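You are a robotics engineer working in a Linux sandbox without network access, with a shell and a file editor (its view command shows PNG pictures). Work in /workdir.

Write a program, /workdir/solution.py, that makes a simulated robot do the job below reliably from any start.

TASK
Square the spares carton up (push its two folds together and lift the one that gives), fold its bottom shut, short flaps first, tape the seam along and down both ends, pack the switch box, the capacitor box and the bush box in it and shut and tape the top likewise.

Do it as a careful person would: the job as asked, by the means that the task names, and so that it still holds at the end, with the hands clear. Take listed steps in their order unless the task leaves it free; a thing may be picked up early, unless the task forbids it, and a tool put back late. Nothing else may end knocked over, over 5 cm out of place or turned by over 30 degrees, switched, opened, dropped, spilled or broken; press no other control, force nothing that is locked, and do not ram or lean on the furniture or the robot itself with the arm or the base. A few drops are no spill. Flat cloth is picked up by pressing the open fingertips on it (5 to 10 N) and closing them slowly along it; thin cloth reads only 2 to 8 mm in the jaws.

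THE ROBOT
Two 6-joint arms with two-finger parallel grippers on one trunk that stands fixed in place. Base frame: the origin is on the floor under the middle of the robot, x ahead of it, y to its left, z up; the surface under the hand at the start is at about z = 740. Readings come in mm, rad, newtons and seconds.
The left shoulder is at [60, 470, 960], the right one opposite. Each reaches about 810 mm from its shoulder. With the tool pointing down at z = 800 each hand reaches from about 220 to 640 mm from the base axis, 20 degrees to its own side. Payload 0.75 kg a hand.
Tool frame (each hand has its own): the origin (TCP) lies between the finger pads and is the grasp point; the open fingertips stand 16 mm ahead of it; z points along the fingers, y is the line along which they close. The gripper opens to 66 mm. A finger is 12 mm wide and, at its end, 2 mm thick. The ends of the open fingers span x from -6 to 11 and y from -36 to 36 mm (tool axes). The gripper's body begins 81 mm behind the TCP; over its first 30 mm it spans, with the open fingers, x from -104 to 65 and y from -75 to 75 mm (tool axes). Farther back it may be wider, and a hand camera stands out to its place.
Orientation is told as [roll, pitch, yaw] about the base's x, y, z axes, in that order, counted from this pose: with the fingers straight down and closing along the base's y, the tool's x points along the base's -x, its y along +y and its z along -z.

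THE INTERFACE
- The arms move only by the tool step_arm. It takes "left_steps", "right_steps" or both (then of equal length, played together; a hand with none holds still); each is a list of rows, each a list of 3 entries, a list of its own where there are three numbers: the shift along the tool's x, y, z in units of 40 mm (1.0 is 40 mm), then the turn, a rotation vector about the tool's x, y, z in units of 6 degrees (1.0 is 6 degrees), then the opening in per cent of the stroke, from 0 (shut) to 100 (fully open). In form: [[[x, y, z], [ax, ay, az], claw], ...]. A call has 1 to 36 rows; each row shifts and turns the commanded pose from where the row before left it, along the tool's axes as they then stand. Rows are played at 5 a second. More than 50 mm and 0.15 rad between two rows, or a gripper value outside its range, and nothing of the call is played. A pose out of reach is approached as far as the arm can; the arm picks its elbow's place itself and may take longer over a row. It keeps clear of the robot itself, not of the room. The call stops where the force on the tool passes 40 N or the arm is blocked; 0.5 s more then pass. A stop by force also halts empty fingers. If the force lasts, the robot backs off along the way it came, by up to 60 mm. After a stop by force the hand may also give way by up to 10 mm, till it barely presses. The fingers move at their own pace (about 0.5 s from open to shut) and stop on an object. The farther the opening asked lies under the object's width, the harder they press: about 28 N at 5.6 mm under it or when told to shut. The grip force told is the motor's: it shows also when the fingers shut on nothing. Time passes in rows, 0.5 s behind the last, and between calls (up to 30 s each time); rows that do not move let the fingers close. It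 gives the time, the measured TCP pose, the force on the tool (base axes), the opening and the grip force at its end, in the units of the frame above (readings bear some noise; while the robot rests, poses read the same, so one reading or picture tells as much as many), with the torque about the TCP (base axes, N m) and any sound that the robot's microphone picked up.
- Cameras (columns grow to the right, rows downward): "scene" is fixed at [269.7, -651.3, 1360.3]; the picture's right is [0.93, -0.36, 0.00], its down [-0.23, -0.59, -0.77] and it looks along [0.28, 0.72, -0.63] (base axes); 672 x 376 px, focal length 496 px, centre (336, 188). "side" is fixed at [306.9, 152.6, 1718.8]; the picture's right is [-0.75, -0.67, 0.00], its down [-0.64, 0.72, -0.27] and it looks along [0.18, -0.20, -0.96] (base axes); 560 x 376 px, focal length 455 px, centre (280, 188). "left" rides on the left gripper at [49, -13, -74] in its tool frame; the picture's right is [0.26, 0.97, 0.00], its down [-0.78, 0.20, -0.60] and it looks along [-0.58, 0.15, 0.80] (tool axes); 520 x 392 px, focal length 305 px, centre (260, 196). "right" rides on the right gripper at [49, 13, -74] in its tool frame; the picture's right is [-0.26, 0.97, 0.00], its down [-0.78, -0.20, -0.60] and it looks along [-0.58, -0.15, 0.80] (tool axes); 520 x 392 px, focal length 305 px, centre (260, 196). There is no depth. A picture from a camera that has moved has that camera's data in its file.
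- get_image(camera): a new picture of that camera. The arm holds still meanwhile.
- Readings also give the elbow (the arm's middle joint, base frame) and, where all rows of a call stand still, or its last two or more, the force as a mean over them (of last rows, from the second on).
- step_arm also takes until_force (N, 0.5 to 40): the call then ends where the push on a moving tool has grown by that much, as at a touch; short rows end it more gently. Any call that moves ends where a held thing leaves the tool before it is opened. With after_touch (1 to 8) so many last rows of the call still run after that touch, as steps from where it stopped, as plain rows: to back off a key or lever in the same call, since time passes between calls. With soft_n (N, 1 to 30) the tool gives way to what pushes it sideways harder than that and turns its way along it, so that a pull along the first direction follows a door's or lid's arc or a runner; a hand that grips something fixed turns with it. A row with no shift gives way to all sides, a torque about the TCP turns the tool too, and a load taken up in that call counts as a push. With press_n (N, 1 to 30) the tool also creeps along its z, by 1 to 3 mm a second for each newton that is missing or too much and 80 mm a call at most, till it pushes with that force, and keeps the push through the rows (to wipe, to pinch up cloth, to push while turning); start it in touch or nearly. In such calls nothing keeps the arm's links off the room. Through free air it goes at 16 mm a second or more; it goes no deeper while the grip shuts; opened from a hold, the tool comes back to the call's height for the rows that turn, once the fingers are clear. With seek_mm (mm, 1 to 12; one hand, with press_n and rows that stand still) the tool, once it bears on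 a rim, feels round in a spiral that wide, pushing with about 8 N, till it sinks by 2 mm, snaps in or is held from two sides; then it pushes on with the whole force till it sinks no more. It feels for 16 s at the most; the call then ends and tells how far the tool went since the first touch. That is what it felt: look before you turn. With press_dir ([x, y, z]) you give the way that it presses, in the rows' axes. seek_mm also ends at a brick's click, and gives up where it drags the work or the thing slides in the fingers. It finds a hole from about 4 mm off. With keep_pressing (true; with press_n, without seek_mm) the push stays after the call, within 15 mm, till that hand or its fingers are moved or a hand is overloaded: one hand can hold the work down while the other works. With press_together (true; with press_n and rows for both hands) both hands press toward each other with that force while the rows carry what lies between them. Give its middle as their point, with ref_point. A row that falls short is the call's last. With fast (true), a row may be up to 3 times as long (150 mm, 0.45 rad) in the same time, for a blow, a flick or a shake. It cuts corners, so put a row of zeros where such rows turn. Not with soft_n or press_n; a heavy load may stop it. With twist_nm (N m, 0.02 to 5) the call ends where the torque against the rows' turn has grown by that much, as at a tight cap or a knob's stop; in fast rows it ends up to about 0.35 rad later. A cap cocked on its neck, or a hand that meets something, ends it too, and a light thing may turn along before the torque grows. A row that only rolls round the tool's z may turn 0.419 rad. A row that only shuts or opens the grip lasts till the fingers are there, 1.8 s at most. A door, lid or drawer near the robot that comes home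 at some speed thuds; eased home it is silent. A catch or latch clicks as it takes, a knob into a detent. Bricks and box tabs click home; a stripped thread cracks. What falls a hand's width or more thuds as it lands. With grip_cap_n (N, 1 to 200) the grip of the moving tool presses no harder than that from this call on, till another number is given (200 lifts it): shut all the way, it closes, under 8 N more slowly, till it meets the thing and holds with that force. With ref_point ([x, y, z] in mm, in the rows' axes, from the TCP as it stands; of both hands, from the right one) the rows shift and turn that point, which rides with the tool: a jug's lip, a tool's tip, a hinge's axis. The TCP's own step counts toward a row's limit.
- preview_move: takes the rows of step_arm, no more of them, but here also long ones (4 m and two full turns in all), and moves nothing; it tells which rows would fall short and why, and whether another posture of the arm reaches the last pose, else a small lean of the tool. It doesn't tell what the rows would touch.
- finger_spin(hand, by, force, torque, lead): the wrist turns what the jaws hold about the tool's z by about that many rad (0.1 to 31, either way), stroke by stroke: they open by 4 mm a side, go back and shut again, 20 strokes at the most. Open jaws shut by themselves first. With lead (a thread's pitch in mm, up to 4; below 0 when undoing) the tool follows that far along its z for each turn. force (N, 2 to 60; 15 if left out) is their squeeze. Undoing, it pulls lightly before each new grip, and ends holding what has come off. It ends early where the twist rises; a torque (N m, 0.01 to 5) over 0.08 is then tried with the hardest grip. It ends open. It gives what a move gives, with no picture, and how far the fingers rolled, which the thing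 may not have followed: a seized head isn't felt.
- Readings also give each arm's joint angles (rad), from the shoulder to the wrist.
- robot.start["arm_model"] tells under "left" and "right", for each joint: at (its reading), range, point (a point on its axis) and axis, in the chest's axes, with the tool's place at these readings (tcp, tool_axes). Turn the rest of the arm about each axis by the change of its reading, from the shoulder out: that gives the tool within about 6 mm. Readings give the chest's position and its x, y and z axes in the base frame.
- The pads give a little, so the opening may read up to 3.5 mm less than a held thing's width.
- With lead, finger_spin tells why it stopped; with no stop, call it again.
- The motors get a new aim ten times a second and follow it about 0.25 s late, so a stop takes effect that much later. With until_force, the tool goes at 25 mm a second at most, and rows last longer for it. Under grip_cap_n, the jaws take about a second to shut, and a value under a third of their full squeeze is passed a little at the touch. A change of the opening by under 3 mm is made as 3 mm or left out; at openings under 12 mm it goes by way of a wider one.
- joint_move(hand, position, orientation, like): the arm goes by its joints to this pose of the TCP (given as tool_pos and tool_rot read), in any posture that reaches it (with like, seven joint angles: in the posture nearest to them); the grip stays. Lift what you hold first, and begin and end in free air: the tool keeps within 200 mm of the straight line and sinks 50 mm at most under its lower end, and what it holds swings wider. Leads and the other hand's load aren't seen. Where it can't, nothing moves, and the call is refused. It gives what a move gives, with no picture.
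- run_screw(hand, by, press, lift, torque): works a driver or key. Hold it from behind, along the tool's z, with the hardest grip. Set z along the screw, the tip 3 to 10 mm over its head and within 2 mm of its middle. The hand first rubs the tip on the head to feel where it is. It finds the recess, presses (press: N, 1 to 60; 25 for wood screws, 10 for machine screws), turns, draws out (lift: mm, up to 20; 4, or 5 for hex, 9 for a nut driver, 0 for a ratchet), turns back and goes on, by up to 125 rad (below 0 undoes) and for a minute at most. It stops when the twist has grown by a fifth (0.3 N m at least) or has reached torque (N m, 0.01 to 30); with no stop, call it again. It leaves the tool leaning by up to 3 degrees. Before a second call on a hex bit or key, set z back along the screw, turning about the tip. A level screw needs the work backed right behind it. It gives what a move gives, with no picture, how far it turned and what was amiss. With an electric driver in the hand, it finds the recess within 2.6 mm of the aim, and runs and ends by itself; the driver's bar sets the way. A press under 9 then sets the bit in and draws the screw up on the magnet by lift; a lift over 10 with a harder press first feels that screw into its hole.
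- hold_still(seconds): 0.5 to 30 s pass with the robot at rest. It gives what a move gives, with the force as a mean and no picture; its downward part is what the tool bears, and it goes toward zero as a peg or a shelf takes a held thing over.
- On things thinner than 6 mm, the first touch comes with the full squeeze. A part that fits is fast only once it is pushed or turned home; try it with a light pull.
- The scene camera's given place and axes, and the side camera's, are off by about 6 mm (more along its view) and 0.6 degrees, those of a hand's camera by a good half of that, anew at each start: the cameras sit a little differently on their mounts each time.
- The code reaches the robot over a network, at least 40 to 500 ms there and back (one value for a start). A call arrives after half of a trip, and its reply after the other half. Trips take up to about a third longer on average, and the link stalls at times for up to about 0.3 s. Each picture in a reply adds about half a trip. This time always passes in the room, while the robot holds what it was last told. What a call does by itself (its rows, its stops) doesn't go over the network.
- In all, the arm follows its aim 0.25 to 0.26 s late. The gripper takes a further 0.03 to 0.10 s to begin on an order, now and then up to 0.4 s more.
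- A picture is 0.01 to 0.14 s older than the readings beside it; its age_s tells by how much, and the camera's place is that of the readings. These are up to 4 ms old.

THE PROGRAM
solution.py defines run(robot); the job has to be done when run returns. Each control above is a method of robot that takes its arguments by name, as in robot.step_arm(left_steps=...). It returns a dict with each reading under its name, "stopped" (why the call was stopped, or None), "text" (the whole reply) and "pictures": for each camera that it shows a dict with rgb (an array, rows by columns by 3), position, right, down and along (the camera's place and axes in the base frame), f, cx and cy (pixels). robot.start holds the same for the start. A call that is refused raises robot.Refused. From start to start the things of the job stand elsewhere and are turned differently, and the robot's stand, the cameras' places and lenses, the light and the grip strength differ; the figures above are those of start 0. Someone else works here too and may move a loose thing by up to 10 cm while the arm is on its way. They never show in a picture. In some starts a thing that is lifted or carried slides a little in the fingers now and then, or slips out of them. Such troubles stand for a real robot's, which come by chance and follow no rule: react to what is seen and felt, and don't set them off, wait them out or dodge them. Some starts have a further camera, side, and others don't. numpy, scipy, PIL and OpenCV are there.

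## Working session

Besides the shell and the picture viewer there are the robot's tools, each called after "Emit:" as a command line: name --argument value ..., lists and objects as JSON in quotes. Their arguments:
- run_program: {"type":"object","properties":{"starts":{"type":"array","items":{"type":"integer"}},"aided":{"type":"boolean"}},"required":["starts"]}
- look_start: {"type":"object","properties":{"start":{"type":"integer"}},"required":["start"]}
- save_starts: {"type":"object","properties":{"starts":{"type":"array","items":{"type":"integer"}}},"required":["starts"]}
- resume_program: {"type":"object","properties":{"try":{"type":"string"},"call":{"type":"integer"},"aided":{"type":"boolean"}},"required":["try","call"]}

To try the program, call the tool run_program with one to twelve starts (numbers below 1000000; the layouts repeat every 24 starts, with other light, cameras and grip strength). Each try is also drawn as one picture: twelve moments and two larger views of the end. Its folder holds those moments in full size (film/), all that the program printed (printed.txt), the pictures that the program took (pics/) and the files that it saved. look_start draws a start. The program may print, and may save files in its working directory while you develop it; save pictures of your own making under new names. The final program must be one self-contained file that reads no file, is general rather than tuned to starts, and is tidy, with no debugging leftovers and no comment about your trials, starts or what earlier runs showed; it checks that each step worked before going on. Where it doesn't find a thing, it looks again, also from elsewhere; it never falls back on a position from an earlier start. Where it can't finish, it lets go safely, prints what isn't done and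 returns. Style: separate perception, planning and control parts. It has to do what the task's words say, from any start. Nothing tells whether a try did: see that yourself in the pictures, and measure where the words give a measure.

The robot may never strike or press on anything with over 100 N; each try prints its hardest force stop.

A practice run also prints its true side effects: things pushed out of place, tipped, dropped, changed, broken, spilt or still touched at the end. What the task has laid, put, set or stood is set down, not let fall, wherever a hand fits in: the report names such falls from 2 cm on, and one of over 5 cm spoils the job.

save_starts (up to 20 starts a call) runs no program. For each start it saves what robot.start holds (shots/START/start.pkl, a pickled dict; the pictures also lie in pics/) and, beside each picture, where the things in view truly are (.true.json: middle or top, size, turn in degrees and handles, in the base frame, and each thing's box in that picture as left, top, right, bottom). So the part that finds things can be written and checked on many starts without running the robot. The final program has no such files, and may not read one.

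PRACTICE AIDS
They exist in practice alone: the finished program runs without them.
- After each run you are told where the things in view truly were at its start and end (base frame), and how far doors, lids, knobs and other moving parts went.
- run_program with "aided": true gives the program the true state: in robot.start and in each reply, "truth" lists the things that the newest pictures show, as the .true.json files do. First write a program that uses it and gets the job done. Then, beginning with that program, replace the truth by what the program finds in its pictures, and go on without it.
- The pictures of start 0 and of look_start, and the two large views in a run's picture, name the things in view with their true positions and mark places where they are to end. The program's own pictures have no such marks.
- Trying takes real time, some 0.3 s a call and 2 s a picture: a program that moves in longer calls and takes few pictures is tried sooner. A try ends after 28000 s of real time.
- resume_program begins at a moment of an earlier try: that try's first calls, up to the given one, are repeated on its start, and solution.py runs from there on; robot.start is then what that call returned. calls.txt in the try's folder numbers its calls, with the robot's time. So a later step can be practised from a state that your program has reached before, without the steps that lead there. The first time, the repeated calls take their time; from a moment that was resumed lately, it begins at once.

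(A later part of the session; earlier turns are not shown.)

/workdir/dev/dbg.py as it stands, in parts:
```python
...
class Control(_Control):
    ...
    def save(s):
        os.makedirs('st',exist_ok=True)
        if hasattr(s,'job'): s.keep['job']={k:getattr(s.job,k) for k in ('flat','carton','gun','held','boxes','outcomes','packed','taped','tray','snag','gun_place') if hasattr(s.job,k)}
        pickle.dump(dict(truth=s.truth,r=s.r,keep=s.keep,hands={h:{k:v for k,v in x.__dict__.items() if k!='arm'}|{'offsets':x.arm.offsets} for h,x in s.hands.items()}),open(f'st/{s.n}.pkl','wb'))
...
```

```bash
cd /workdir; cat src/p9_job.py | sed -n 1,330p
```

```text
# ---------------------------------------------------------------------------
# Control: the pieces of work.
# ---------------------------------------------------------------------------

class Worker:
    def __init__(self, control, scene):
        self.control, self.scene = control, scene
        self.move, self.swing, self.carried = control.move, control.swing, None

    def withdraw(self):
        """Takes the hands off the work after a mishap, and sets down what they still carry."""
        def eased(hand):
            return Goal(hand.p, hand.R, hand.gap if hand.load.weight else min(hand.opening + 12, FULL_GAP))

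        def retreat(hand):
            heights = (10, np.clip(960 - hand.p[2], 70, 170)) if hand.p[2] < 1020 else (5,)
            return [Goal(hand.p - 15 * hand.R[:, 2] + height * Z, hand.R) for height in heights]

        hands = self.control.hands
        if not 17 < hands["right"].opening < 30:
            self.scene.hold(None)
        if self.carried and abs(hands["left"].opening - self.carried.size[1] + 1.5) > 4:
            self.carry(None)
        for _ in range(3):
            with suppress(Mishap):
                self.move({name: eased(hand) for name, hand in hands.items()}, rest=3)
                self.move({name: retreat(hand) for name, hand in hands.items()}, 12)
                break
        if self.scene.held:
            self.return_gun()
        if self.carried:
            self.return_box()

    # Squaring up

    def drag_flat(self, place):
        hands = partial(on_flat, self.scene.flat, place)
        self.swing(path(hands(0, 70), hands(0, 12), hands(1, 12)))
        self.move(hands(0, 40))
        self.scene.confirm_flat()
        self.move(hands(0, 32))
        self.move(hands(0, 12, 9), 6, rest=2)
        self.move(path(*[hands(share, 12, 9) for share in np.linspace(0, 1, 5)]), 10)
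        self.move(hands(1, 60))

    def open_flat(self):
        """Pushes the folds together, lifts the right one, and follows it up as the carton gives."""
        def folds(left, right, rise, *rest):
            return at_folds(flat.middle + left * along + Z, flat.middle - right * along + rise * Z, *rest)

        def opened(shear, force=3):
            share = np.interp(shear, (45, 85), (0, 1))
            left = (1 - share) * (flat.middle + 185 * along) + share * (place + 113 * Y) + 8 * Z
            right = left + vec(0, -229 - 150 * cos(shear), 150 * sin(shear) - 16)
            return at_folds(left, right, force, np.interp(shear, (45, 85), (28, 36)) * vec(1, 0) + (0, -8), 0)

        flat, place = self.scene.flat, opening_place(self.scene)
        along = turn(Z, flat.yaw) @ Y
        high = {name: goal._replace(p=goal.p + 60 * Z) for name, goal in folds(198, 198, 2, 0, (16, 12), 0).items()}
        self.swing(path(high, opened(88)))
        self.scene.confirm_flat()
        self.scene.expect(*[Carton(*place[:2], 0, True, False, shear) for shear in (38, 26, 50)])
        self.move(folds(197, 197, 2, 0, (16, 12)), 10)
        self.move(path(folds(186, 186, 2, 2, (18, 14)), folds(187, 187, 2, 9, (18, 14))), 3, rest=2)
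        self.move(path(folds(187, 185, 38, 10, (22, 11)), folds(187, 185, 38, 12, (29, 5))), 5, 3)
        if self.span() < 364:
            raise Mishap("the fingers lost the folds")
        self.move(folds(187, 185, 38, 21, (29, 5)), 6, 3, rest=4)
        for force, *leans in ((19, 30, 3), (22, 30, 3), (22, 30, -4), (23, 34, -10), (23, 34, 8), (23, 25, 0)):
            self.move(folds(187, 179, 72, force, leans), 7, 3, rest=2)
            if self.span() < 365:
                break
        else:
            self.move(path(folds(187, 185, 38, 9, (22, 11)), folds(187, 187, 3, 8, (18, 14))), 5, 3)
            raise Mishap("the folds did not give")
        self.move(path(*[opened(shear) for shear in (45, 60, 75, 90)]), 10, 4)
        self.control.wait(3)
        left = opened(90, 0)["left"]
        rights = [at_tip(place + vec(0, -116 - 150 * cos(shear), 150 * sin(shear) - 8), leaning(-1, -4))
                  for shear in (70, 50, 36)]
        self.move({"right": rights + [rights[-1]._replace(p=rights[-1].p + vec(0, -15, 15)),
                                      rights[-1]._replace(p=rights[-1].p + vec(0, 0, 100))],
                   "left": [left] * 3 + [left._replace(p=left.p + vec(0, 25, 20)),
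                                         left._replace(p=left.p + vec(0, 35, 90))]}, 15)
        self.scene.done()

    def span(self):
        return np.linalg.norm(self.control.left.tip - self.control.right.tip)

    def crease_walls(self):
        """Folds the walls as far past square as they go, from where they spring back to square."""
        def corner(*how):
            return {"right": over_corner(carton, *how)}

        carton = self.scene.carton
        start = carton.shear
        self.swing({"right": [over_corner(carton, start, off=15, up=55), over_corner(carton, 136)],
                    "left": [at_left_fold(carton, 35, 50), at_left_fold(carton)]})
        self.scene.confirm_carton()
        self.scene.expect(*[carton.but(shear=shear) for shear in (89, 75, 60)])
        self.move({"right": over_corner(carton, start, off=15, up=2),
                   "left": at_left_fold(carton, 12, 0, 1)}, 10)
        self.move(corner(start, 3) | {"left": at_left_fold(carton, 0, 0, 2)}, 6)
        self.move(path(*[corner(*how) for how in ((45, 4, 1), (58, 4, 1), (70, 5, 2), (85, 6, 4), (95, 6, 8),
                                                  (102, 4, 17)) if how[0] > start]), 8, rest=2)
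        self.move({"left": [at_left_fold(carton, 35, 35), at_left_fold(carton, 140, 150, 0, 30)]})
        self.move(path(corner(110, 3, 17), corner(120, 2, 16), corner(130, 1, 16), corner(137, 1, 16)), 8)
        self.control.wait(4)
        self.move(path(corner(120, 0, 4), corner(100, 0, 2), corner(90, 0, 0, 15), corner(90, 0, 0, 15, 70)), 10)
        self.scene.done()

    # Turning the carton

    def stand_up(self):
        """Pinches both short flaps of the lying carton and sets it on its other end."""
        def tipped(share):
            centre = carton.centre + (goal.centre - carton.centre) * share
            centre[2] = TABLE + 22 + max(78 * cos(90 * share) + height * sin(90 * share), 93 + (height - 78) * share)
            return by_short_flaps(centre, carton.yaw + (goal.yaw - carton.yaw) * share, 90 * share, 0, force=0.6)

        def lying(gap, back=0, up=0):
            return by_short_flaps(carton.centre + up * Z, carton.yaw, 0, gap, back)

        def standing(gap, up=0):
            return by_short_flaps(goal.centre + up * Z, goal.yaw, 90, gap)

        carton = self.scene.carton
        goal, height = Carton(*FOLDING_POSE, False, carton.closed), Carton.standing_height(carton.closed)
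        arc = [tipped(share) for share in np.linspace(0, 1, 7)]
        self.swing(path(lying(50, 65, 90), lying(50, 65), lying(50), *arc, standing(0)))
        self.move(lying(50, 65))
        self.scene.confirm_carton()
        self.scene.expect(goal)
        self.move(lying(50), 15)
        self.move(lying(0), rest=3)
        self.move(path(*arc), 20, 5)
        self.move(standing(0, -2), 7)
        self.move(standing(40), rest=2)
        self.move(standing(40, 68))
        self.scene.done()

    def lay_down(self):
        """Takes the standing carton between the fingertips and lays it over with its upper end away."""
        def tipped(share):
            centre = carton.centre + (end - carton.centre) * share
            centre[2] = TABLE + 22 + max(123 * cos(90 * share) + 78 * sin(90 * share), 125 - 38 * share)
            return by_end_walls(centre, carton.yaw * (1 - share), 90 * share, 11)

        def standing(force, off=0, up=0):
            return by_end_walls(carton.centre + up * Z, carton.yaw, 0, force, off)

        def lying(force, off=0, up=0, back=0):
            return by_end_walls(end + up * Z - back * X, 0, 90, force, off)

        carton, end = self.scene.carton, LYING_PLACE + 78.5 * Z
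        arc = [tipped(share) for share in np.linspace(0, 1, 7)]
        self.swing(path(standing(0, 40, 25), standing(0), *arc, lying(0), lying(0, 40, 70)))
        self.scene.confirm_carton()
        self.scene.expect(Carton(*LYING_PLACE[:2], 0, True, True))
        self.move(standing(0, 15))
        self.move(path(standing(1), standing(11)), 6, rest=2)
        self.move(arc[0], 10)
        self.move(path(*arc[1:], lying(11, 0, 10)), 15)
        self.move(lying(11, 0, -2), 5)
        self.move(path(lying(0, 15), lying(0, 40, 70), lying(0, 30, 150, 40)), 12)
        self.scene.done()

    def slide(self, pose):
        start = self.scene.carton
        stations = [start.but(x=x, y=y, yaw=yaw) for x, y, yaw in np.linspace((start.x, start.y, start.yaw), pose, 7)]
        carrying = [at_end_edges(station, 7) for station in stations]
        self.swing(path(at_end_edges(start, 0, 14, 52), *carrying, at_end_edges(stations[-1], 0, 14, 50)))
        self.scene.confirm_carton()
        self.scene.expect(stations[-1])
        self.move(at_end_edges(start, 0, 13), 15)
        self.move(path(at_end_edges(start, 1), carrying[0]), 5)
        self.move(path(*carrying[1:]), 10, 4)
        self.move(path(at_end_edges(stations[-1], 0, 12), at_end_edges(stations[-1], 0, 14, 50)), 12)
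        self.scene.done()

    # Flaps

    def approach_flaps(self, goals, flaps):
        self.swing(path(*goals))
        self.scene.confirm_carton()
        self.scene.expect(self.scene.carton.but(flaps=flaps))
        self.move(goals[1])

    def spread(self, long):
        carton = self.scene.carton
        goals = spreading(carton, long)
        self.approach_flaps(goals, (*carton.flaps[:2], -53, -53) if long else (-53, -53, *carton.flaps[2:]))
        self.move(path(*goals[2:]), 10)
        self.control.wait(3)
        self.control.lift(100)
        self.scene.done()

    def fold_shorts(self):
        goals = folding_shorts(self.scene.carton)
        self.approach_flaps(goals, (81, 81, *self.scene.carton.flaps[2:]))
        self.move(path(*goals[2:]), 10)
        self.control.wait(8)
        self.move(path(*[{name: Goal(goal.p, goal.R) for name, goal in goals[i].items()} for i in (-3, -5, -6)]), 15)
        self.control.lift(70)
        self.scene.done()

    def fold_longs(self):
        """Both long flaps in and down. If one is in already, its hand goes first and holds the carton."""
        def hands(*stations, sides=(1, -1)):
            return {name: [at_long_flap(carton, side, *station) for station in stations]
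                    for name, side in SIDES if side in sides}

        carton = self.scene.carton
        goals, closing = behind_longs(carton), ((45, 53, 3), (60, 53, 5), (75, 53, 7), (92, 50, 9))
        arc = [both(lambda side: at_long_flap(carton, side, angle, 56, 0)) for angle in (20, 50, 92)]
        self.swing(path(*goals, *arc))
        self.scene.confirm_carton()
        self.scene.expect(*[carton.but(flaps=(87, 87, *longs)) for longs in ((52, 52), (52, 0), (0, 52))])
        self.move(path(*goals[1:]), 10)
        if max(carton.flaps[2:]) > 35:
            for side in (1, -1) if carton.flaps[2] > carton.flaps[3] else (-1, 1):
                self.move(hands((0, 58, 1), (25, 56, 2), *closing, sides=[side]), 8)
        else:
            self.move(hands((0, 58, 3), (14, 58, 6)), 10)
            self.pass_short_flaps(hands)
            self.move(hands(*closing), 8)
        self.control.wait(8)
        self.control.lift(90)
        self.scene.done()

    def pass_short_flaps(self, hands):
        """The long flaps catch on the edges of the short ones, and creep past them under a steady push."""
        def reached():
            left, right = self.control.left.tip - carton.top, self.control.right.tip - carton.top
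            return bearing((left[2] + right[2], 2 * Carton.HALF_SHORT + 4 - (left - right) @ carton.v))

        carton, force = self.scene.carton, 8
        for _ in range(20):
            if (angle := reached()) > 30:
                return
            self.move(hands((angle + 6, 57, force)), 5, rest=7)
            force = min(force + (reached() < angle + 1.5), 14)
        raise Mishap("the long flaps are caught on the short ones")

    # Tape

    def free_gun(self):
        """Cloth that is caught under the roller would come along, so it is held down and the gun pushed out of it."""
        def hand(*how):
            return {"right": behind_roller(self.scene.gun, lean, *how)}

        lean = lean_behind_roller(self.control.right, self.scene.gun)
        self.swing(path(hand(FULL_GAP, 130, 0, 85), hand(6, 0), hand(FULL_GAP, 0)))
        self.scene.confirm_gun()
        self.move(path(hand(6, 70), hand(6, 25)), 14)
        self.move(path(hand(6, 10), hand(6, 0, 2), hand(6, 0, 15)), 5, rest=2)
        gaps = np.arange(13, min(self.scene.snag + 56, FULL_GAP), 3.3)
        self.move(path(*[hand(gap, 0, 15) for gap in np.repeat(gaps, 2)]), rest=5)
        self.move(path(hand(gaps[-4], 0, 6), hand(gaps[-4], 15), hand(gaps[-4], 80)), 10)
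        self.scene.look_for_gun()

    def shift_gun(self):
        """Slides the lying gun to where the hand has room to lift it."""
        def hand(gun, up, gap):
            return {"right": Goal(gun.at(Gun.GRIP) + up * Z, axes(-Z, x=-gun.frame[:, 0]), gap)}

        goal = self.scene.gun.handy()
        self.swing(path(hand(self.scene.gun, 60, 50), hand(self.scene.gun, 0, 50), hand(goal, 0, 0)))
        self.scene.confirm_gun()
        self.move(path(hand(self.scene.gun, 35, 50), hand(self.scene.gun, 0, 50)), 10)
        self.move(hand(self.scene.gun, 0, 0), rest=3, grip_cap_n=200)
        self.move(hand(goal, 0, 0), 6, 3, rest=2)
        self.scene.gun = goal
        self.move(hand(goal, 0, 50), rest=2)
        self.move(hand(goal, 60, 50))

    def tape(self):
        self.take_gun()
        self.lay_tape()
        self.return_gun()

    def take_gun(self):
        """Grips the handle lightly and raises it until it rests against the hand, then grips hard."""
        def hand(*how):
            return {"right": over_handle(self.scene.gun, roll, *how)}

        roll = handle_roll(self.control.right, self.scene.gun)
        self.swing(path(hand(45, 10, 50), hand(0, 0, 50), hand(45, 14, 0), hand(95, 26, 0)))
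        self.scene.confirm_gun()
        self.move(path(hand(35, 8, 50), hand(0, 0, 50)), 10)
        self.move(hand(0, 0, 0), rest=5, grip_cap_n=10)
        self.scene.hold(gun_in_hand(50))
        with suppress(Slip):
            self.move(path(hand(25, 6, 0), hand(45, 14, 0)), 8, rest=2)
        self.move(hand(45, 14, 0), rest=2, grip_cap_n=200)
        self.scene.hold(gun_in_hand(42))
        if not 17 < self.control.right.opening < 25:
            raise Mishap("the handle is not square in the jaws")
        self.move(hand(95, 26, 0), 14)

    def return_gun(self):
        def hand(up, pitch, gap):
            return {"right": over_handle(self.scene.gun, roll, up, pitch, gap)}

        self.scene.gun = self.scene.gun_place
        roll = handle_roll(self.control.right, self.scene.gun)
        self.swing(path(hand(95, 26, 0), hand(0, 0, 0)), 25, 5)
        self.move(hand(35, 12, 0), 20)
        self.move(path(hand(17, 6, 0), hand(0, 0, 0)), 7)
        self.scene.hold(None)
        self.move(hand(0, 0, 50), rest=2)
        self.move(hand(50, 10, 50))

    def lay_tape(self):
        """One strip: up the right end wall, along the seam, down the left end wall, and cut off."""
        def roll(*stations, step=6):
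            goals = [rolling(carton, self.scene.held, *station) for station in stations]
            self.move({"right": [goal._replace(p=goal.p + trim) for goal in goals]}, step, 4)
            miss = self.scene.held.moved(*goals[-1][:2]).origin - self.scene.held.moved(right.p, right.R).origin
            trim[:] += 0.7 * (carton.v * (miss @ carton.v) if trim.any() else miss)

        def left(place, *stations, step=20):
            self.move({"left": [place(carton, *station) for station in stations]}, step)

        carton, right, trim = self.scene.carton, self.control.right, np.zeros(3)
        self.swing({"left": [on_long_flaps(carton, 70, 85), on_long_flaps(carton, 70, 0)]})
        self.scene.confirm_carton()
        left(on_long_flaps, (70, 42), (70, 15, 8), (70, 2, 14), step=8)
        self.scene.expect(carton.but(flaps=(90,) * 4))
        self.scene.done()
```

```bash
cd /workdir; cat src/p7b_scene.py; cat src/p9b_run.py
```

```text
class Scene:
    """What is known of the things on the table, and the looks that keep it known."""

    ROOM = [block_between((245, -900, 700), (1000, 900, TABLE)), block_between((-400, -900, 700), (160, 900, 835)),
            block_between((615, -250, 700), (1000, 200, 1005))]
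    SEARCH_PLACES = (vec(450, 270, TABLE), vec(400, 120, TABLE), vec(480, 400, TABLE))

    def __init__(self, control, eyes):
        self.control, self.eyes = control, eyes
        self.flat = self.carton = self.gun = self.gun_place = self.held = self.tray = self.snag = None
        self.outcomes, self.boxes, self.packed, self.taped = [], {}, [], False

    def obstacles(self):
        things = filter(None, (*self.boxes.values(), self.tray, not self.held and self.gun))
        return self.ROOM + [thing.block() for thing in things] + (self.carton.blocks() if self.carton else [])

    def clearance(self, goals):
        """The least gap between the hands at these goals and the things beside the carton."""
        gun, gaps = (self.gun.at(np.array([centre for centre, _ in Gun.BALLS])), vec(*[r for _, r in Gun.BALLS])), []
        for name, goal in goals.items():
            hand = self.control.hands[name]
            centres, radii = hand.balls(hand.arm.postures(goal.p, goal.R)[0], goal.gap)
            gaps += [(distance_to(thing.block(), centres) - radii).min() for thing in (self.tray, *self.boxes.values())]
            gaps.append(apart(centres, radii, *gun))
        return min(gaps)

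    def survey(self):
        middle, sides = self.eyes.survey()
        self.flat = FlatCarton.find(middle)
        if self.flat.likeness < 0.68:
            self.look()
        self.find_gun(sides)
        self.gun_place = self.gun.handy(back=18)
        for kind in BOXES:
            self.boxes[kind] = self.search("the " + kind.name, partial(Box.find, kind), "left", sides,
                                           vec(450, 250, TABLE + 4), 300)
        self.tray = Box.tray_under(self.boxes.values())

    def find_gun(self, views):
        find = partial(Gun.find, known=[self.gun] if self.gun else [])
        self.gun = self.search("the tape gun", find, "right", views, vec(450, -350, TABLE), 300)
        self.snag = self.gun.depth_in_cloth(views)

    def look_for_gun(self):
        self.find_gun(self.eyes.look_down({"right": vec(*self.gun.at(Gun.ROLL)[:2], TABLE)}))

    def search(self, name, find, hand, views, around, reach):
        """Finds a thing in these views, or else looks for it from other places."""
        thing, side = find(views, around, reach), self.control.hands[hand].side
        inside = [self.carton.floor] if self.carton else []
        for place in (around, *inside, *(place * (1, side, 1) for place in self.SEARCH_PLACES)):
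            if thing.likeness < 0.14:
                thing = find(self.eyes.look_down({hand: place}), place, 300)
        if thing.likeness < 0.14:
            raise Trouble(name + " is not to be found")
        return thing

    def expect(self, *cartons):
        """The carton is about to become one of these, unless it stays as it is."""
        self.outcomes = [*cartons, self.carton] if self.carton else list(cartons)

    def done(self):
        self.carton = self.outcomes[0]

    def look(self):
        """Finds the carton afresh, and sees whether a shut end is taped all along."""
        guesses = self.outcomes or ([self.carton] if self.carton else [])
        target = guesses[0].centre if guesses else self.flat.middle
        toward = guesses[0].u if guesses and guesses[0].sealed else np.zeros(3)
        for choice in (0, 3, 7):
            views = self.eyes.look_at(target, choice, toward)
            if self.flat and (flat := FlatCarton.find(views)).likeness > 0.68:
                self.flat, self.carton, self.outcomes = flat, None, []
                return
            if guesses and (carton := Carton.find(views, guesses)).likeness > 0.14:
                self.flat, self.carton, self.outcomes = None, carton, []
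                if carton.shear < 22:
                    self.flat, self.carton = FlatCarton(*carton.centre[:2], carton.yaw), None
                self.taped = carton.sealed and (self.taped or not carton.bare_spots(views))
                return
        raise Trouble("the carton is not to be seen as it should be")

    def confirm_flat(self):
        seen = FlatCarton.find(self.eyes.views())
        if seen.likeness > 0.6 and seen.offset(self.flat.middle, self.flat.yaw) > 9:
            raise Mishap("the carton was moved")

    def confirm_carton(self):
        views, carton = self.eyes.views(), self.carton
        if likeness(carton, views) < 0.18:
            seen = Carton.find(views, [carton], flaps=False)
            if seen.offset(carton.x, carton.y, carton.yaw) > 9 and merit(seen, views) > merit(carton, views) + 12:
                raise Mishap("the carton was moved")

    def confirm_gun(self):
        before, place = self.gun, self.control.right.p
        self.gun = self.search("the tape gun", partial(Gun.find, known=[before]), "right", self.eyes.views(["right"]),
                               before.at(Gun.ROLL), 140)
        if self.gun.offset(before) + np.linalg.norm(self.control.right.p - place) > 24:
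            raise Mishap("the tape gun was moved")

    def confirm_box(self, kind):
        before, place = self.boxes[kind], self.control.left.p
        self.boxes[kind] = box = self.search("the " + kind.name, partial(Box.find, kind), "left",
                                             [self.eyes.view("left")], before.top - kind.size[2] * Z, 120)
        if self.carton.holds(box):
            self.packed.append(self.boxes.pop(kind))
            raise Mishap(f"the {kind.name} is in the carton already")
        if np.linalg.norm(box.top - before.top) + np.linalg.norm(self.control.left.p - place) > 12:
            raise Mishap(f"the {kind.name} was moved")

    def confirm_packed(self, kind):
        box = Box.find(kind, self.eyes.views(["left"]), self.carton.floor, 110)
        if box.likeness < 0.1 or not self.carton.holds(box):
            raise Mishap(f"the {kind.name} is not in the carton")
        del self.boxes[kind]
        self.packed.append(box)

    def hold(self, held):
        self.held, self.control.right.load = held, held.load() if held else Load()

    def measure_grip(self):
        """Sees how the gun sits in the hand."""
        hand = self.control.right
        gun = self.held.moved(hand.p, hand.R).pried(np.zeros(3))
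        gun = gun.fitted(self.eyes.views(), (8, 3, 6, 4, 6, 5), (10, 7, 5, 3, 2, 1.5))
        if gun.likeness < 0.14:
            raise Mishap("the tape gun has shifted in the hand")
        self.hold(gun.pried(np.zeros(3), -1).within(hand.p, hand.R))
# ---------------------------------------------------------------------------
# The job: look, choose the step that the carton's state calls for, do it, look again.
# ---------------------------------------------------------------------------

TRIES = 8


def next_step(scene, worker):
    """The name of what is to be done next and the work that does it, or None when all is done."""
    carton = scene.carton
    if scene.flat:
        place = flat_place(scene)
        if scene.flat.offset(place, 0) > 18:
            return "draw the flat carton near", partial(worker.drag_flat, place)
        return "open the carton", worker.open_flat
    if carton.lying:
        if carton.shear < 85:
            return "square the carton", worker.crease_walls
        pose = np.clip((carton.x, carton.y, carton.yaw), *LYING_RANGE)
        if carton.offset(*pose) > 25:
            return "bring the carton into reach", partial(worker.slide, pose)
        return "stand the carton up", worker.stand_up
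    if scene.taped:
        if carton.closed:
            return None
        if carton.offset(*TIPPING_POSE) > 25:
            return "turn the carton to face the robot", partial(worker.slide, TIPPING_POSE)
        return "lay the carton over", worker.lay_down
    if carton.closed and scene.boxes:
        if max(carton.flaps[2:]) > -35:
            return "spread the long flaps", partial(worker.spread, True)
        if max(carton.flaps[:2]) > -35:
            return "spread the short flaps", partial(worker.spread, False)
        kind = next(iter(scene.boxes))
        return "pack the " + kind.name, partial(worker.pack, kind)
    if max(carton.flaps[2:]) < 25 and min(carton.flaps[:2]) < 74:
        return "fold the short flaps", worker.fold_shorts
    if min(carton.flaps[2:]) < 40:
        return "fold the long flaps", worker.fold_longs
    if carton.offset(*TAPING_POSE) > 18:
        return "turn the carton for taping", partial(worker.slide, TAPING_POSE)
    if scene.snag > -7:
        return "free the tape gun from the cloth", worker.free_gun
    if scene.gun.offset(scene.gun.handy()) > 16:
        return "bring the tape gun into reach", worker.shift_gun
    return "tape the seam", worker.tape


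def left_undone(scene):
    carton, undone = scene.carton, []
    if not carton or carton.shear < 80:
        undone.append("squaring the carton")
    if not (carton and (carton.closed or scene.taped)):
        undone.append("shutting and taping the bottom")
    undone += [f"packing the {kind.name}" for kind in BOXES if kind not in [box.kind for box in scene.packed]]
    if not (carton and carton.closed and scene.taped):
        undone.append("shutting and taping the top")
    return undone


def work_through(scene, worker):
    tries = Counter()
    while step := next_step(scene, worker):
        name, work = step
        key = name, bool(scene.carton and scene.carton.closed)
        tries[key] += 1
        if tries[key] > TRIES:
            raise Trouble(f"could not {name}")
        print(name)
        try:
            work()
        except Mishap as mishap:
            print("  cut short:", mishap)
            worker.withdraw()
        scene.look()


def run(robot):
    control = Control(robot)
    scene = Scene(control, Eyes(control, robot.start["pictures"]))
    worker = Worker(control, scene)
    control.obstacles = scene.obstacles
    try:
        scene.survey()
        work_through(scene, worker)
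        print("done")
    except (Trouble, robot.Refused) as trouble:
        print(f"stopped: {trouble}. Not done: {'; '.join(left_undone(scene))}")
        with suppress(Trouble, robot.Refused):
            worker.withdraw()
```

```bash
cd /workdir; cat src/p5_carton.py; sed -n 330,420p src/p9_job.py
```

```text
Panel = namedtuple("Panel", "name corner across out")


class Carton:
    """The opened carton, lying with its working end toward the robot or standing with that end up.

    u runs along the seam, to the left at yaw 0, and v across it, away from the robot. `shear` is the angle between
    long and short walls. `flaps` are the working end's (left, right, far, near), 0 straight and 90 shut.
    `closed` tells that the other end is shut.
    """

    HALF_LONG, HALF_SHORT, HALF_HEIGHT = 111.5, 76.5, 48.0
    SHORT_FLAP, LONG_FLAP, SHORT_DROP = 75.0, 75.0, 4.0

    def __init__(self, x, y, yaw, lying, closed, shear=90.0, flaps=(0, 0, 0, 0), likeness=1.0):
        self.x, self.y, self.yaw, self.lying, self.closed = x, y, yaw, lying, closed
        self.shear, self.flaps, self.likeness = shear, tuple(flaps), likeness
        self.place, self.floor = vec(x, y, TABLE), vec(x, y, TABLE + 6)
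        self.u, self.v = vec(-sin(yaw), cos(yaw), 0), vec(cos(yaw), sin(yaw), 0)
        self.end, upright = (-self.v, Z) if lying else (Z, self.v)
        self.across = upright * sin(shear) - self.u * cos(shear)
        if lying:
            self.centre = self.place + 2 * Z + self.HALF_SHORT * self.across
        else:
            self.centre = self.place + self.standing_height(closed) * Z
        self.top = self.centre + self.HALF_HEIGHT * self.end
        self.crown = self.centre + (self.HALF_SHORT + 1.5) * self.across if lying else self.top

    @classmethod
    def standing_height(cls, closed):
        return cls.HALF_HEIGHT + (2 if closed else cls.LONG_FLAP + 0.5)

    def but(self, **changes):
        names = ("x", "y", "yaw", "lying", "closed", "shear", "flaps", "likeness")
        return Carton(**{name: getattr(self, name) for name in names} | changes)

    @cached_property
    def panels(self):
        """Walls and flaps, each with a corner and its two sides from there."""
        long, short = self.HALF_LONG * self.u, self.HALF_SHORT * self.across
        panels = []
        for i, (offset, half) in enumerate(((long, short), (-long, short), (short, long), (-short, long))):
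            middle, inward = self.centre + offset, unit(np.cross(half, self.end))
            inward *= -np.sign(inward @ offset)
            drop, length = (self.SHORT_DROP, self.SHORT_FLAP) if i < 2 else (0, self.LONG_FLAP)
            rise, inset = (self.HALF_HEIGHT - drop) * self.end, half - 4 * unit(half)
            panels.append(Panel(("wall", i), middle - half - rise, 2 * half, 2 * rise))
            for name, sense, angle in (("flap", 1, self.flaps[i]), ("foot", -1, 90 * self.closed)):
                panels.append(Panel((name, i), middle - inset + sense * rise, 2 * inset,
                                    length * (sense * cos(angle) * self.end + sin(angle) * inward)))
        return panels

    def blocks(self):
        return [Block(corner + (across + out) / 2, axes(np.cross(across, out), x=across),
                      vec(np.linalg.norm(across) / 2, np.linalg.norm(out) / 2, 1.5))
                for _, corner, across, out in self.panels]

    def offset(self, x, y, yaw):
        """How far its corners are at most from where they would be in that pose."""
        return np.hypot(self.x - x, self.y - y) + 135 * abs(np.radians(self.yaw - yaw))

    def holds(self, box):
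        return (np.abs([self.u, self.v] @ (box.top - self.place)) < (110, 75)).all() and box.top[2] < self.top[2]

    @property
    def sealed(self):
        return bool(min(self.flaps) == 90)

    @cached_property
    def wires(self):
        """Points on the edges, their directions there, and the faces that may hide them."""
        segments = []
        for (part, i), corner, across, out in self.panels:
            sides = [(corner, out), (corner + across, out)]
            if part == "wall":
                segments += [(corner, across), (corner + out, across)] + sides * (i < 2)
            elif part == "flap" and self.sealed:
                segments += sides * (i >= 2)
            elif part == "flap" or not self.closed:
                segments += [(corner + out, across)] + sides
        return *outline(np.array(segments), 12), np.array([panel[1:] for panel in self.panels])

    def edges(self, eye):
        points, tangents, faces = self.wires
        return points, tangents, unhidden(points, eye, faces)

    def free_flaps(self):
        """Those that can be seen and can move."""
        return () if self.lying or self.sealed else (2, 3) if max(self.flaps[2:]) > 30 else (2, 3, 0, 1)

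    def fitted(self, views, slacks, flaps=()):
        def made(values):
            return self.but(x=values[0], y=values[1], yaw=values[2], shear=values[3], flaps=values[4:])

        doubts = [10, 10, 5, 0 if self.closed or self.sealed else 4] + [6 * (i in flaps) for i in range(4)]
        return fitted(made, vec(self.x, self.y, self.yaw, self.shear, *self.flaps), doubts, views, slacks)

    def with_best_flap(self, i, views):
        """A flap that the pictures don't show is left as it was expected."""
        options = [self.but(flaps=self.flaps[:i] + (angle,) + self.flaps[i + 1:]) for angle in range(-75, 90, 6)]
        best = max(options, key=lambda option: merit(option, views))
        return best if merit(best, views) > merit(self, views) + 4 else self

    @staticmethod
    def find(views, guesses, flaps=True):
        """The carton that the pictures show, about as in one of the guesses but maybe shifted and turned."""
        rough = list(guesses)
        for guess in guesses:
            turned = [guess.but(yaw=guess.yaw + yaw) for yaw in range(-30, 31, 6)]
            rough += [carton.but(x=carton.x + x, y=carton.y + y)
                      for carton, (x, y, _) in placings(turned, views, 125, 7, 2)]
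        cartons = [carton.fitted(views, (7, 5, 3.5, 2.5)) for carton in rough]
        carton = max(cartons, key=lambda found: merit(found, views))
        free = carton.free_flaps() if flaps else ()
        for i in free:
            carton = carton.with_best_flap(i, views)
        carton = carton.fitted(views, (4, 3, 2, 2), free)
        return carton.but(likeness=likeness(carton, views))

    def bare_spots(self, views):
        """How many spots along the seam and down both ends are seen to lack tape, which is redder than the card."""
        spots = [(self.top + along * self.u + 2 * Z, Z) for along in range(-100, 101, 20)]
        spots += [(self.top + side * 113 * self.u - depth * Z, side * self.u) for side in (1, -1) for depth in (10, 30)]
        bare = 0
        for spot, normal in spots:
            points, contrasts = spot + np.outer((-14, -8, 8, 14, -44, -36, 36, 44), self.v), []
            for view in views:
                if unit(view.place - spot) @ normal > 0.3 and view.shows(points).all():
                    columns, rows = np.round(view.project(points)).astype(int).T
                    red, _, blue = cv2.blur(view.rgb, (3, 3))[rows, columns].T + 8.0
                    contrasts.append(np.median(np.log(red / blue)[:4]) - np.median(np.log(red / blue)[4:]))
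            bare += bool(contrasts) and max(contrasts) < 0.11
        return bare
        self.scene.done()
        self.swing({"right": [rolling(carton, self.scene.held, *station) for station in (
            (-180, 20, 0), (-125, -55, -8), (-125, 14, 0), (20, 14, 20), (125, 12, 55), (125, -60, 62),
            (132, -60, 33))]}, 25, 5)
        roll((-160, -56, 0), step=18)
        self.scene.measure_grip()
        for force in (6.5, 8.5, 10.5):
            roll((-133, -58, 0), (-125, -58, 0, force))
            self.control.heard = ""
            roll((-125, -20, 0, force, 1))
            if "rip" in self.control.heard:
                break
            roll((-135, -20, 0))
        else:
            raise Mishap("the tape does not take")
        roll((-125, 2, 0, force, 1), (-125, 12, 0, 3, 1), (-122, 22, 0), (-99, 22, 0))
        roll((-97, 13.5, 0, 1, -6))
        roll((-70, 13.5, 0, 1, -6), (-30, 13.5, 3, 1, -6), (0, 13.5, 5, 1, -6), step=9)
        left(on_long_flaps, (70, 5), (110, 60), (170, 80), step=15)
        self.swing({"left": [beside_seam(carton, 100, 55), beside_seam(carton, 0, 1)]})
        roll((40, 13.5, 22, 1, -6), (80, 13.5, 42, 1, -6), step=10)
        left(beside_seam, (50, 45), (0, 20), (0, 2, 12))
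        roll((116, 13.5, 54, 1, -6))
        roll((122, 14, 55), (142, 10, 55), (142, -15, 55))
        left(beside_seam, (0, 2, 13, 5))
        for force in (7, 9, 11):
            self.control.heard = ""
            roll((129, -13, 55), (125, -13, 55, -force))
            roll((125, -63, 55, -force, -1))
            roll((125, -50, 53, -force))
            if "rip" in self.control.heard:
                break
        roll((128, -48, 33, -4.5))
        roll((130, -40, 24, -4.5))
        roll((155, -44, 28), (165, 50, 25), (120, 130, 15), step=15)
        left(beside_seam, (0, 30), (100, 70))
        roll((0, 110, 0), step=25)

    # Packing

    def pack(self, kind):
        def placing(*how):
            return {"left": in_carton(self.scene.carton, kind, *how)}

        def picking(*how):
            return {"left": above_box(self.scene.boxes[kind], *how)}

        self.swing(path(picking(130, FULL_GAP), picking(0, FULL_GAP), picking(170, FULL_GAP), placing(175), placing(0))
                   | {"right": RIGHT_ASIDE})
        self.move(picking(68, FULL_GAP, 25))
        self.scene.confirm_box(kind)
        gap = jaw_gap(self.scene.boxes[kind], self.scene.boxes.values())
        self.move(path(picking(55, gap), picking(0, gap)), 11)
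        if self.control.left.p[2] > picking(0, gap)["left"].p[2] + 7:
            raise Mishap("a finger has landed on a box")
        self.move(picking(0, kind.size[1] - 8), rest=3)
        if abs(self.control.left.opening - kind.size[1] + 1.5) > 4:
            raise Mishap(f"the {kind.name} is not square in the jaws")
        self.carry(kind)
        self.move(path(picking(170, None), placing(175), placing(30)))
        self.move(placing(0), 8)
        self.carry(None)
        self.move(placing(0, kind.size[1] + 7), rest=2)
        self.move(placing(170))
        self.scene.confirm_packed(kind)

    def carry(self, kind):
        self.carried, self.control.left.load = kind, Load([(0, 0, 15, 42)], 0.8) if kind else Load()

    def return_box(self):
        def over(height, gap=None):
            return {"left": above_box(box, height, gap)}

        box = self.scene.boxes[self.carried]
        self.move(path(over(170), over(25)))
        self.move(over(0), 8)
        self.carry(None)
        self.move(over(0, FULL_GAP), rest=2)
        self.move(over(130))
```

```bash
cd /workdir; cat tools/montage.py | head -20; python3 - <<'E'
from PIL import Image
ims=[Image.open(f'runs/084_start100/pics/{n}.png').convert('RGB') for n in '073_scene 074_side 075_left 076_right 079_scene 080_side 081_left 082_right'.split()]
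W=Image.new('RGB',(672+560+520,2*392*2))
W=Image.new('RGB',(672+560,392*2))
W.paste(ims[0],(0,0));W.paste(ims[1],(672,0));W.paste(ims[2],(0,392));W.paste(ims[3],(672,392))
W.save('/tmp/m.png')
E
grep -h -A3 "open the carton" runs/08[1]_start*/log.txt runs/078_start*/log.txt | head -5 | cut -c1-200; for f in runs/081_start*/log.txt runs/078_start*/log.txt runs/074_start*/log.txt; do grep -i -m2 "shear\|seen" $f | cut -c1-220; done | head -40
```

```text
import sys
from PIL import Image, ImageDraw
def montage(files,out,cols=2,scale=1.0,labels=None):
    ims=[Image.open(f).convert('RGB') for f in files]
    ims=[i.resize((int(i.width*scale),int(i.height*scale)),Image.LANCZOS) for i in ims]
    w=max(i.width for i in ims);h=max(i.height for i in ims)
    rows=(len(ims)+cols-1)//cols
    M=Image.new('RGB',(w*cols,h*rows))
    for k,i in enumerate(ims):
        d=ImageDraw.Draw(i); t=labels[k] if labels else files[k][-30:]
        d.rectangle([0,0,6*len(t)+4,12],fill=(0,0,0)); d.text((2,0),t,fill=(255,255,0))
        M.paste(i,((k%cols)*w,(k//cols)*h))
    M.save(out)
if __name__=='__main__':
    montage(sys.argv[4:],sys.argv[1],int(sys.argv[2]),float(sys.argv[3]))
STEP open the carton from call 46 t81
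open the carton
#47 84s |l [377 159 815] e[-3 1 -1] F[3 -2 0] |r [386 -243 817] e[-1 3 0] F[2 0 1] || [379 -44 726] y-7 w[98 2 -21] a2 B[0 0 0 0] T[0 0 0 -]
#52 87s |l [377 157 755] e[-2 0 -2] F[0 2 4] |r [386 -243 757] e[0 3 0] F[0 1 3] || [383 -55 732] y1 w[100 1 0] a2 B[- 0 0 0] T[- 0 0 0]
#53 90s |l [379 150 755] e[-2 3 -1] F[-2 11 5] |r [386 -234 756] e[0 2 -1] F[-1 -10 2] || [384 -41 746] y-10 w[90 -5 -42] a2 B[0 - 0 0] T[- 0 0 0]
```

View /tmp/m.png

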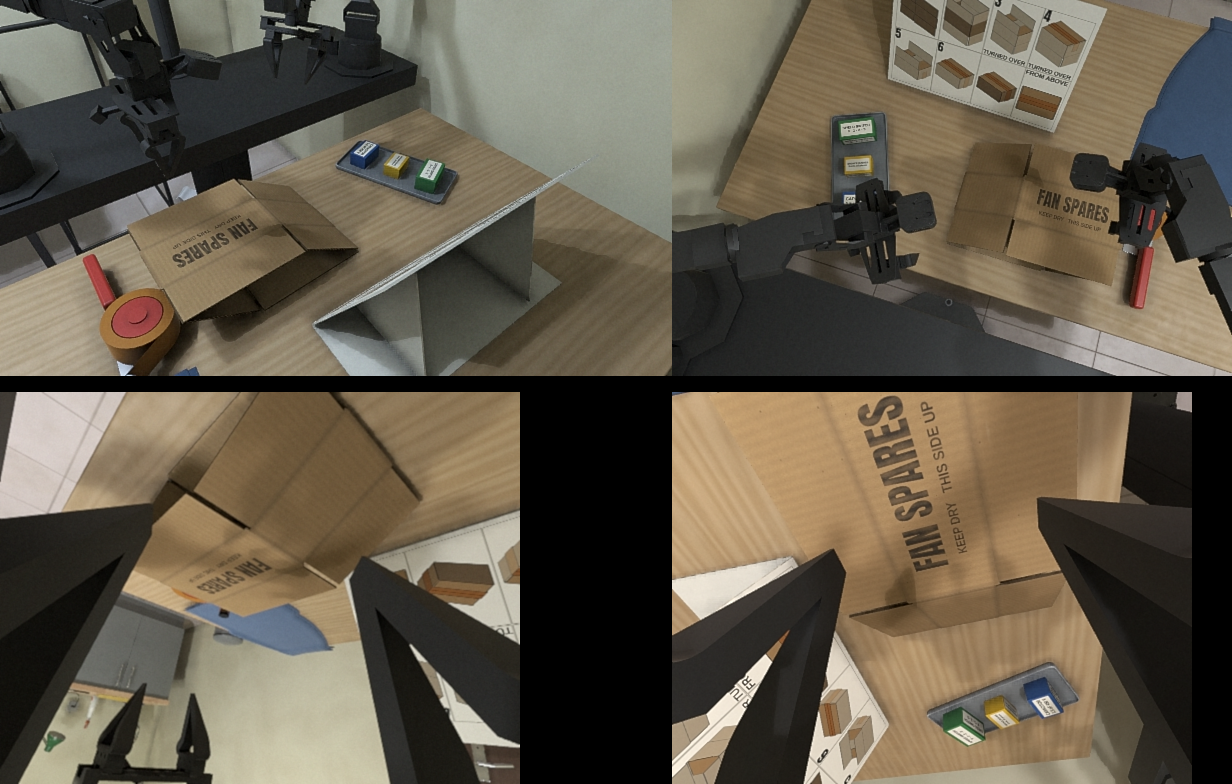

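```bash
cd /workdir; cat dev/job.py; cat dev/vc.py | head -60; cat src/p4_flat.py
```

```text
"""the real job with logging, dumps and resuming; the truth (if given) is only logged"""
from aid import *
import dbg,resource
class DEyes(Eyes):
    def view(s,camera):
        if DRY: return s.control.picture(camera)
        v=Eyes.view(s,camera); s.F=getattr(s,'F',set())|s.control.fresh; return v
    def views(s,hands=('left','right')):
        s.F=set(); V=Eyes.views(s,hands); s.control.fresh=s.F
        fs=[f.function for f in __import__('inspect').stack()[1:6] if f.function not in('look_at','look_down','views','<genexpr>','<dictcomp>')]
        if s.calibration: dump(s.control,fs[0]+('_'+fs[1] if fs[0]=='confirm_carton' else ''),V)
        return V
class NB:
    def __init__(s,b): s.truth,s.fresh=b.truth,b.fresh
    def pic(s,*a): pass
class DScene(Scene):
    def survey(s):
        b=s.control
        if DRY:
            for j in s.eyes.SURVEY: b.swing({n:Goal(*h.arm.pose(vec(*j)),66) for n,h in b.hands.items()},rest=3)
            s.eyes.look_down({"left": vec(450, 270, TABLE), "right": vec(450, -350, TABLE)}); s.eyes.look_at(vec(430,-40,740))
            s.flat=true_flat(b); s.gun=lying_gun(b); s.gun_place=s.gun.handy(18); s.snag=-20; s.boxes={k:true_box(b,k) for k in BOXES}; s.tray=Box.tray_under(s.boxes.values()); print('PLACES',flat_place(s),opening_place(s)); return
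        sv=s.eyes.survey
        def survey():
            m,sd=sv(); f=FlatCarton.find(m); b.keep['cal']={n:s.eyes.calibration.errors(n) for n in s.eyes.calibration.slices}
            if 'spares carton' in b.truth:
                t=true_flat(b); a=f.yaw-t.yaw; A=turn(Z,a); b.keep['gauge']=(A,f.middle-A@t.middle,a); print('CAL gauge',f.middle-t.middle,round(a,1))
                b.note(dict(truth=list(b.truth.values())))
            dump(b,'survey',m+sd); s.eyes.calibration=Cal(b.keep['cal']); return m,sd
        s.eyes.survey=survey; Scene.survey(s); del s.eyes.survey
        print('FLAT',I(s.flat.middle[:2]),round(s.flat.yaw,1),round(s.flat.likeness,2)); s.tell_gun(); [s.tell_box(k) for k in BOXES]; b.save(); print('PLACES',flat_place(s),opening_place(s))
    def tell_gun(s):
        g=s.gun; t='red tape gun' in s.control.truth and lying_gun(s.control)
        print('GUN',I(g.origin[:2]),round(bearing(g.frame[:,0]),1),round(g.likeness,2),'snag',s.snag and round(s.snag),*(['err',I((g.origin-t.origin)[:2])] if t else []))
    def tell_box(s,k,x=None):
        x=x or s.boxes[k]; t=k.name in s.control.truth and true_box(s.control,k)
        print('BOX',k.name,I(x.top),round(x.yaw),round(x.likeness,2),*(['err',I(x.top-t.top),round(wrap(x.yaw-t.yaw,180))] if t else []))
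    def look(s):
        if DRY:
            if s.outcomes: s.carton,s.flat,s.outcomes=s.outcomes[0],None,[]; s.taped=s.carton.sealed
            elif s.flat: s.flat=FlatCarton(*flat_place(s)[:2],0)
            s.eyes.look_at(s.carton.centre if s.carton else s.flat.middle,0,s.carton.u if s.taped else 0*Z); return
        Scene.look(s)
        if s.flat: print('SEE flat',I(s.flat.middle[:2]),round(s.flat.yaw,1),round(s.flat.likeness,2))
        else:
            c=s.carton; e=''
            try: t=true_carton(NB(s.control),c); e=f'err {I([c.x-t.x,c.y-t.y,c.yaw-t.yaw,c.shear-t.shear])} {I(np.subtract(c.flaps,t.flaps))}'
            except Exception: pass
            print('SEE',said(c),'closed'*bool(c.closed),'TAPED'*bool(s.taped),f'L{c.likeness:.2f}',e)
        s.control.save()
    def find_gun(s,V):
        if DRY: s.snag=-20; return
        Scene.find_gun(s,V); s.tell_gun()
    def confirm_flat(s): DRY or Scene.confirm_flat(s)
    def confirm_carton(s): DRY or Scene.confirm_carton(s)
    def confirm_gun(s):
        try: DRY or Scene.confirm_gun(s)
        finally: s.tell_gun()
    def confirm_box(s,k):
        try: DRY or Scene.confirm_box(s,k)
        finally: s.tell_box(k)
    def confirm_packed(s,k):
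        if DRY: s.packed.append(s.boxes.pop(k)); return
        Scene.confirm_packed(s,k); s.tell_box(k,s.packed[-1])
    def measure_grip(s):
        if DRY: return
        Scene.measure_grip(s); g=gun_in_hand(42); print('GRIP',I(g.frame.T@(s.held.origin-g.origin)),I(np.degrees(rotvec(g.frame.T@s.held.frame))),round(s.held.likeness,2))
class DWorker(Worker):
    def span(s):
        d=(372 if np.linalg.norm(s.control.right.push)<21.5 else 350) if DRY else Worker.span(s); print('span',round(d)); return d
def setup(robot,run=None,n=0):
    b=Control(robot,run,n)
    if not run: b.keep['fixed']={k:dict(position=v['position']) for k,v in robot.start['pictures'].items() if k not in os.environ.get('NOCAM','')}
    e=DEyes(b,b.keep['fixed']); S=DScene(b,e); b.job=S; b.obstacles=S.obstacles; W=DWorker(b,S)
    if run:
        e.calibration=Cal(b.keep['cal']); S.__dict__.update(b.keep.get('job',{})); S.boxes={k:Box(k,x.top,x.yaw) for k in BOXES for kk,x in S.boxes.items() if kk.name==k.name}; S.hold(S.held); S.carton=S.carton and S.carton.but()
    return b,S,W
class Enough(Exception): pass
def go(robot,run=None,n=0,until=None,first=None):
    b,S,W=setup(robot,run,n); ns=dbg.next_step
    def step(scene,worker):
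        x=ns(scene,worker)
        if x:
            print('STEP',x[0],'from call',b.n,f"t{b.r['t']:.0f}")
            if until and until(x[0],S): raise Enough
        return x
    dbg.next_step=step
    try:
        if not run: S.survey()
        if first: first(b,S,W)
        work_through(S,W); print('DONE',f"t{b.r['t']:.0f}")
    except Enough: pass
    except Exception as e:
        print('FAILED',''.join(traceback.format_exception(e)[-6:]))
    print('CPU',round(time.process_time()),'MB',resource.getrusage(0).ru_maxrss//1024)
import sys; sys.path.insert(0,'/workdir/dev')
from pv import *
def overlay(v,thing,sc,size,centre,col=(0,255,255)):
    im=cv2.resize(v.rgb,None,fx=sc,fy=sc,interpolation=cv2.INTER_CUBIC)
    for t,cl in zip(thing if isinstance(thing,list) else [thing],[col,(255,0,255),(0,255,0)]):
        for p in (v.project(visible(t,v)[0])+0.5)*sc-0.5: cv2.circle(im,tuple(np.round(np.clip(p,-999,2999)).astype(int).tolist()),1,cl,-1)
    return crop(im,v,centre[None],sc,size) if centre is not None else im
if __name__=='__main__':
    ims=[]
    for a in sys.argv[1:]:
        run,n=a.split(':'); d=U(run,n); c=tcarton(d); V=[v for v in d['views'] if v.camera not in os.environ.get('NO','')]; g=d['keep']['job']['carton']
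        r=Carton.find(V,[g]); print(n,'true',c and said(c),'| guess',said(g),'| found',said(r),round(r.likeness,2),[round(merit(x,V)) for x in (c or g,g,r)])
        for v in V: ims.append(lab(overlay(v,r,1,(520,392),None if v.arm else r.centre),f'{n} {v.camera}'))
    sheet(ims,len(V),'/workdir/view/a.png')
# ---------------------------------------------------------------------------
# Perception: the carton, flat and opened.
# ---------------------------------------------------------------------------

def darkness(view):
    """How much darker than their brown surroundings the pixels are: print and slots."""
    smooth = cv2.GaussianBlur(view.rgb, (0, 0), 0.7)
    ground = cv2.morphologyEx(smooth, cv2.MORPH_CLOSE, np.ones((15, 15))).astype(np.float32) + 1
    brown = (ground[..., 2] < 0.8 * ground[..., 0]) & (ground[..., 1] > 0.6 * ground[..., 0])
    return np.clip(3 * (1 - smooth[..., 0] / ground[..., 0]), 0, 1.5) * brown


class FlatCarton:
    """The flat carton: its middle and its yaw, which is 0 when the folds lie left and right."""

    HALF_LENGTH, HALF_WIDTH, FACE = 185.0, 123.0, TABLE + 10.5
    MARKS = [((48, 123), (32.5, 37.5), 1.0), ((-123, -48), (32.5, 37.5), 1.0),
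             ((-5.5, 27.5), (-148, -2), 0.65), ((-25.5, -17), (-138, -11), 0.3)]

    def __init__(self, x, y, yaw, likeness=1.0):
        self.middle, self.yaw, self.likeness = vec(x, y, TABLE), yaw, likeness

    def offset(self, middle, yaw):
        """How far its folds are at most from where they would be in that pose."""
        return np.linalg.norm(self.middle - middle) + 3 * abs(self.yaw - yaw)

    def level(self, places):
        """Expected height over the table at these places, and its doubt."""
        local = np.abs((places - self.middle) @ turn(Z, self.yaw))[:, :2]
        outside = (local - (self.HALF_WIDTH, self.HALF_LENGTH)).max(axis=1)
        return np.where(outside < 5, 9.0, 0.0), np.select([outside < -12, outside < 20], [3, 10], 0.2)

    @classmethod
    def find(cls, views):
        x, y = grid(120, 180)
        marks = sum(shade * (x > x0) * (x < x1) * (y > y0) * (y < y1) for (x0, x1), (y0, y1), shade in cls.MARKS)
        place, yaw, _ = best_match(views, darkness, marks, vec(450, -25, cls.FACE), 180, np.arange(-60, 61, 3.0), 3)
        place, yaw, alike = best_match(views, darkness, marks, place, 8, yaw + np.arange(-3, 3.1, 0.3), 1)
        return cls(*place[:2], yaw, alike)
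```

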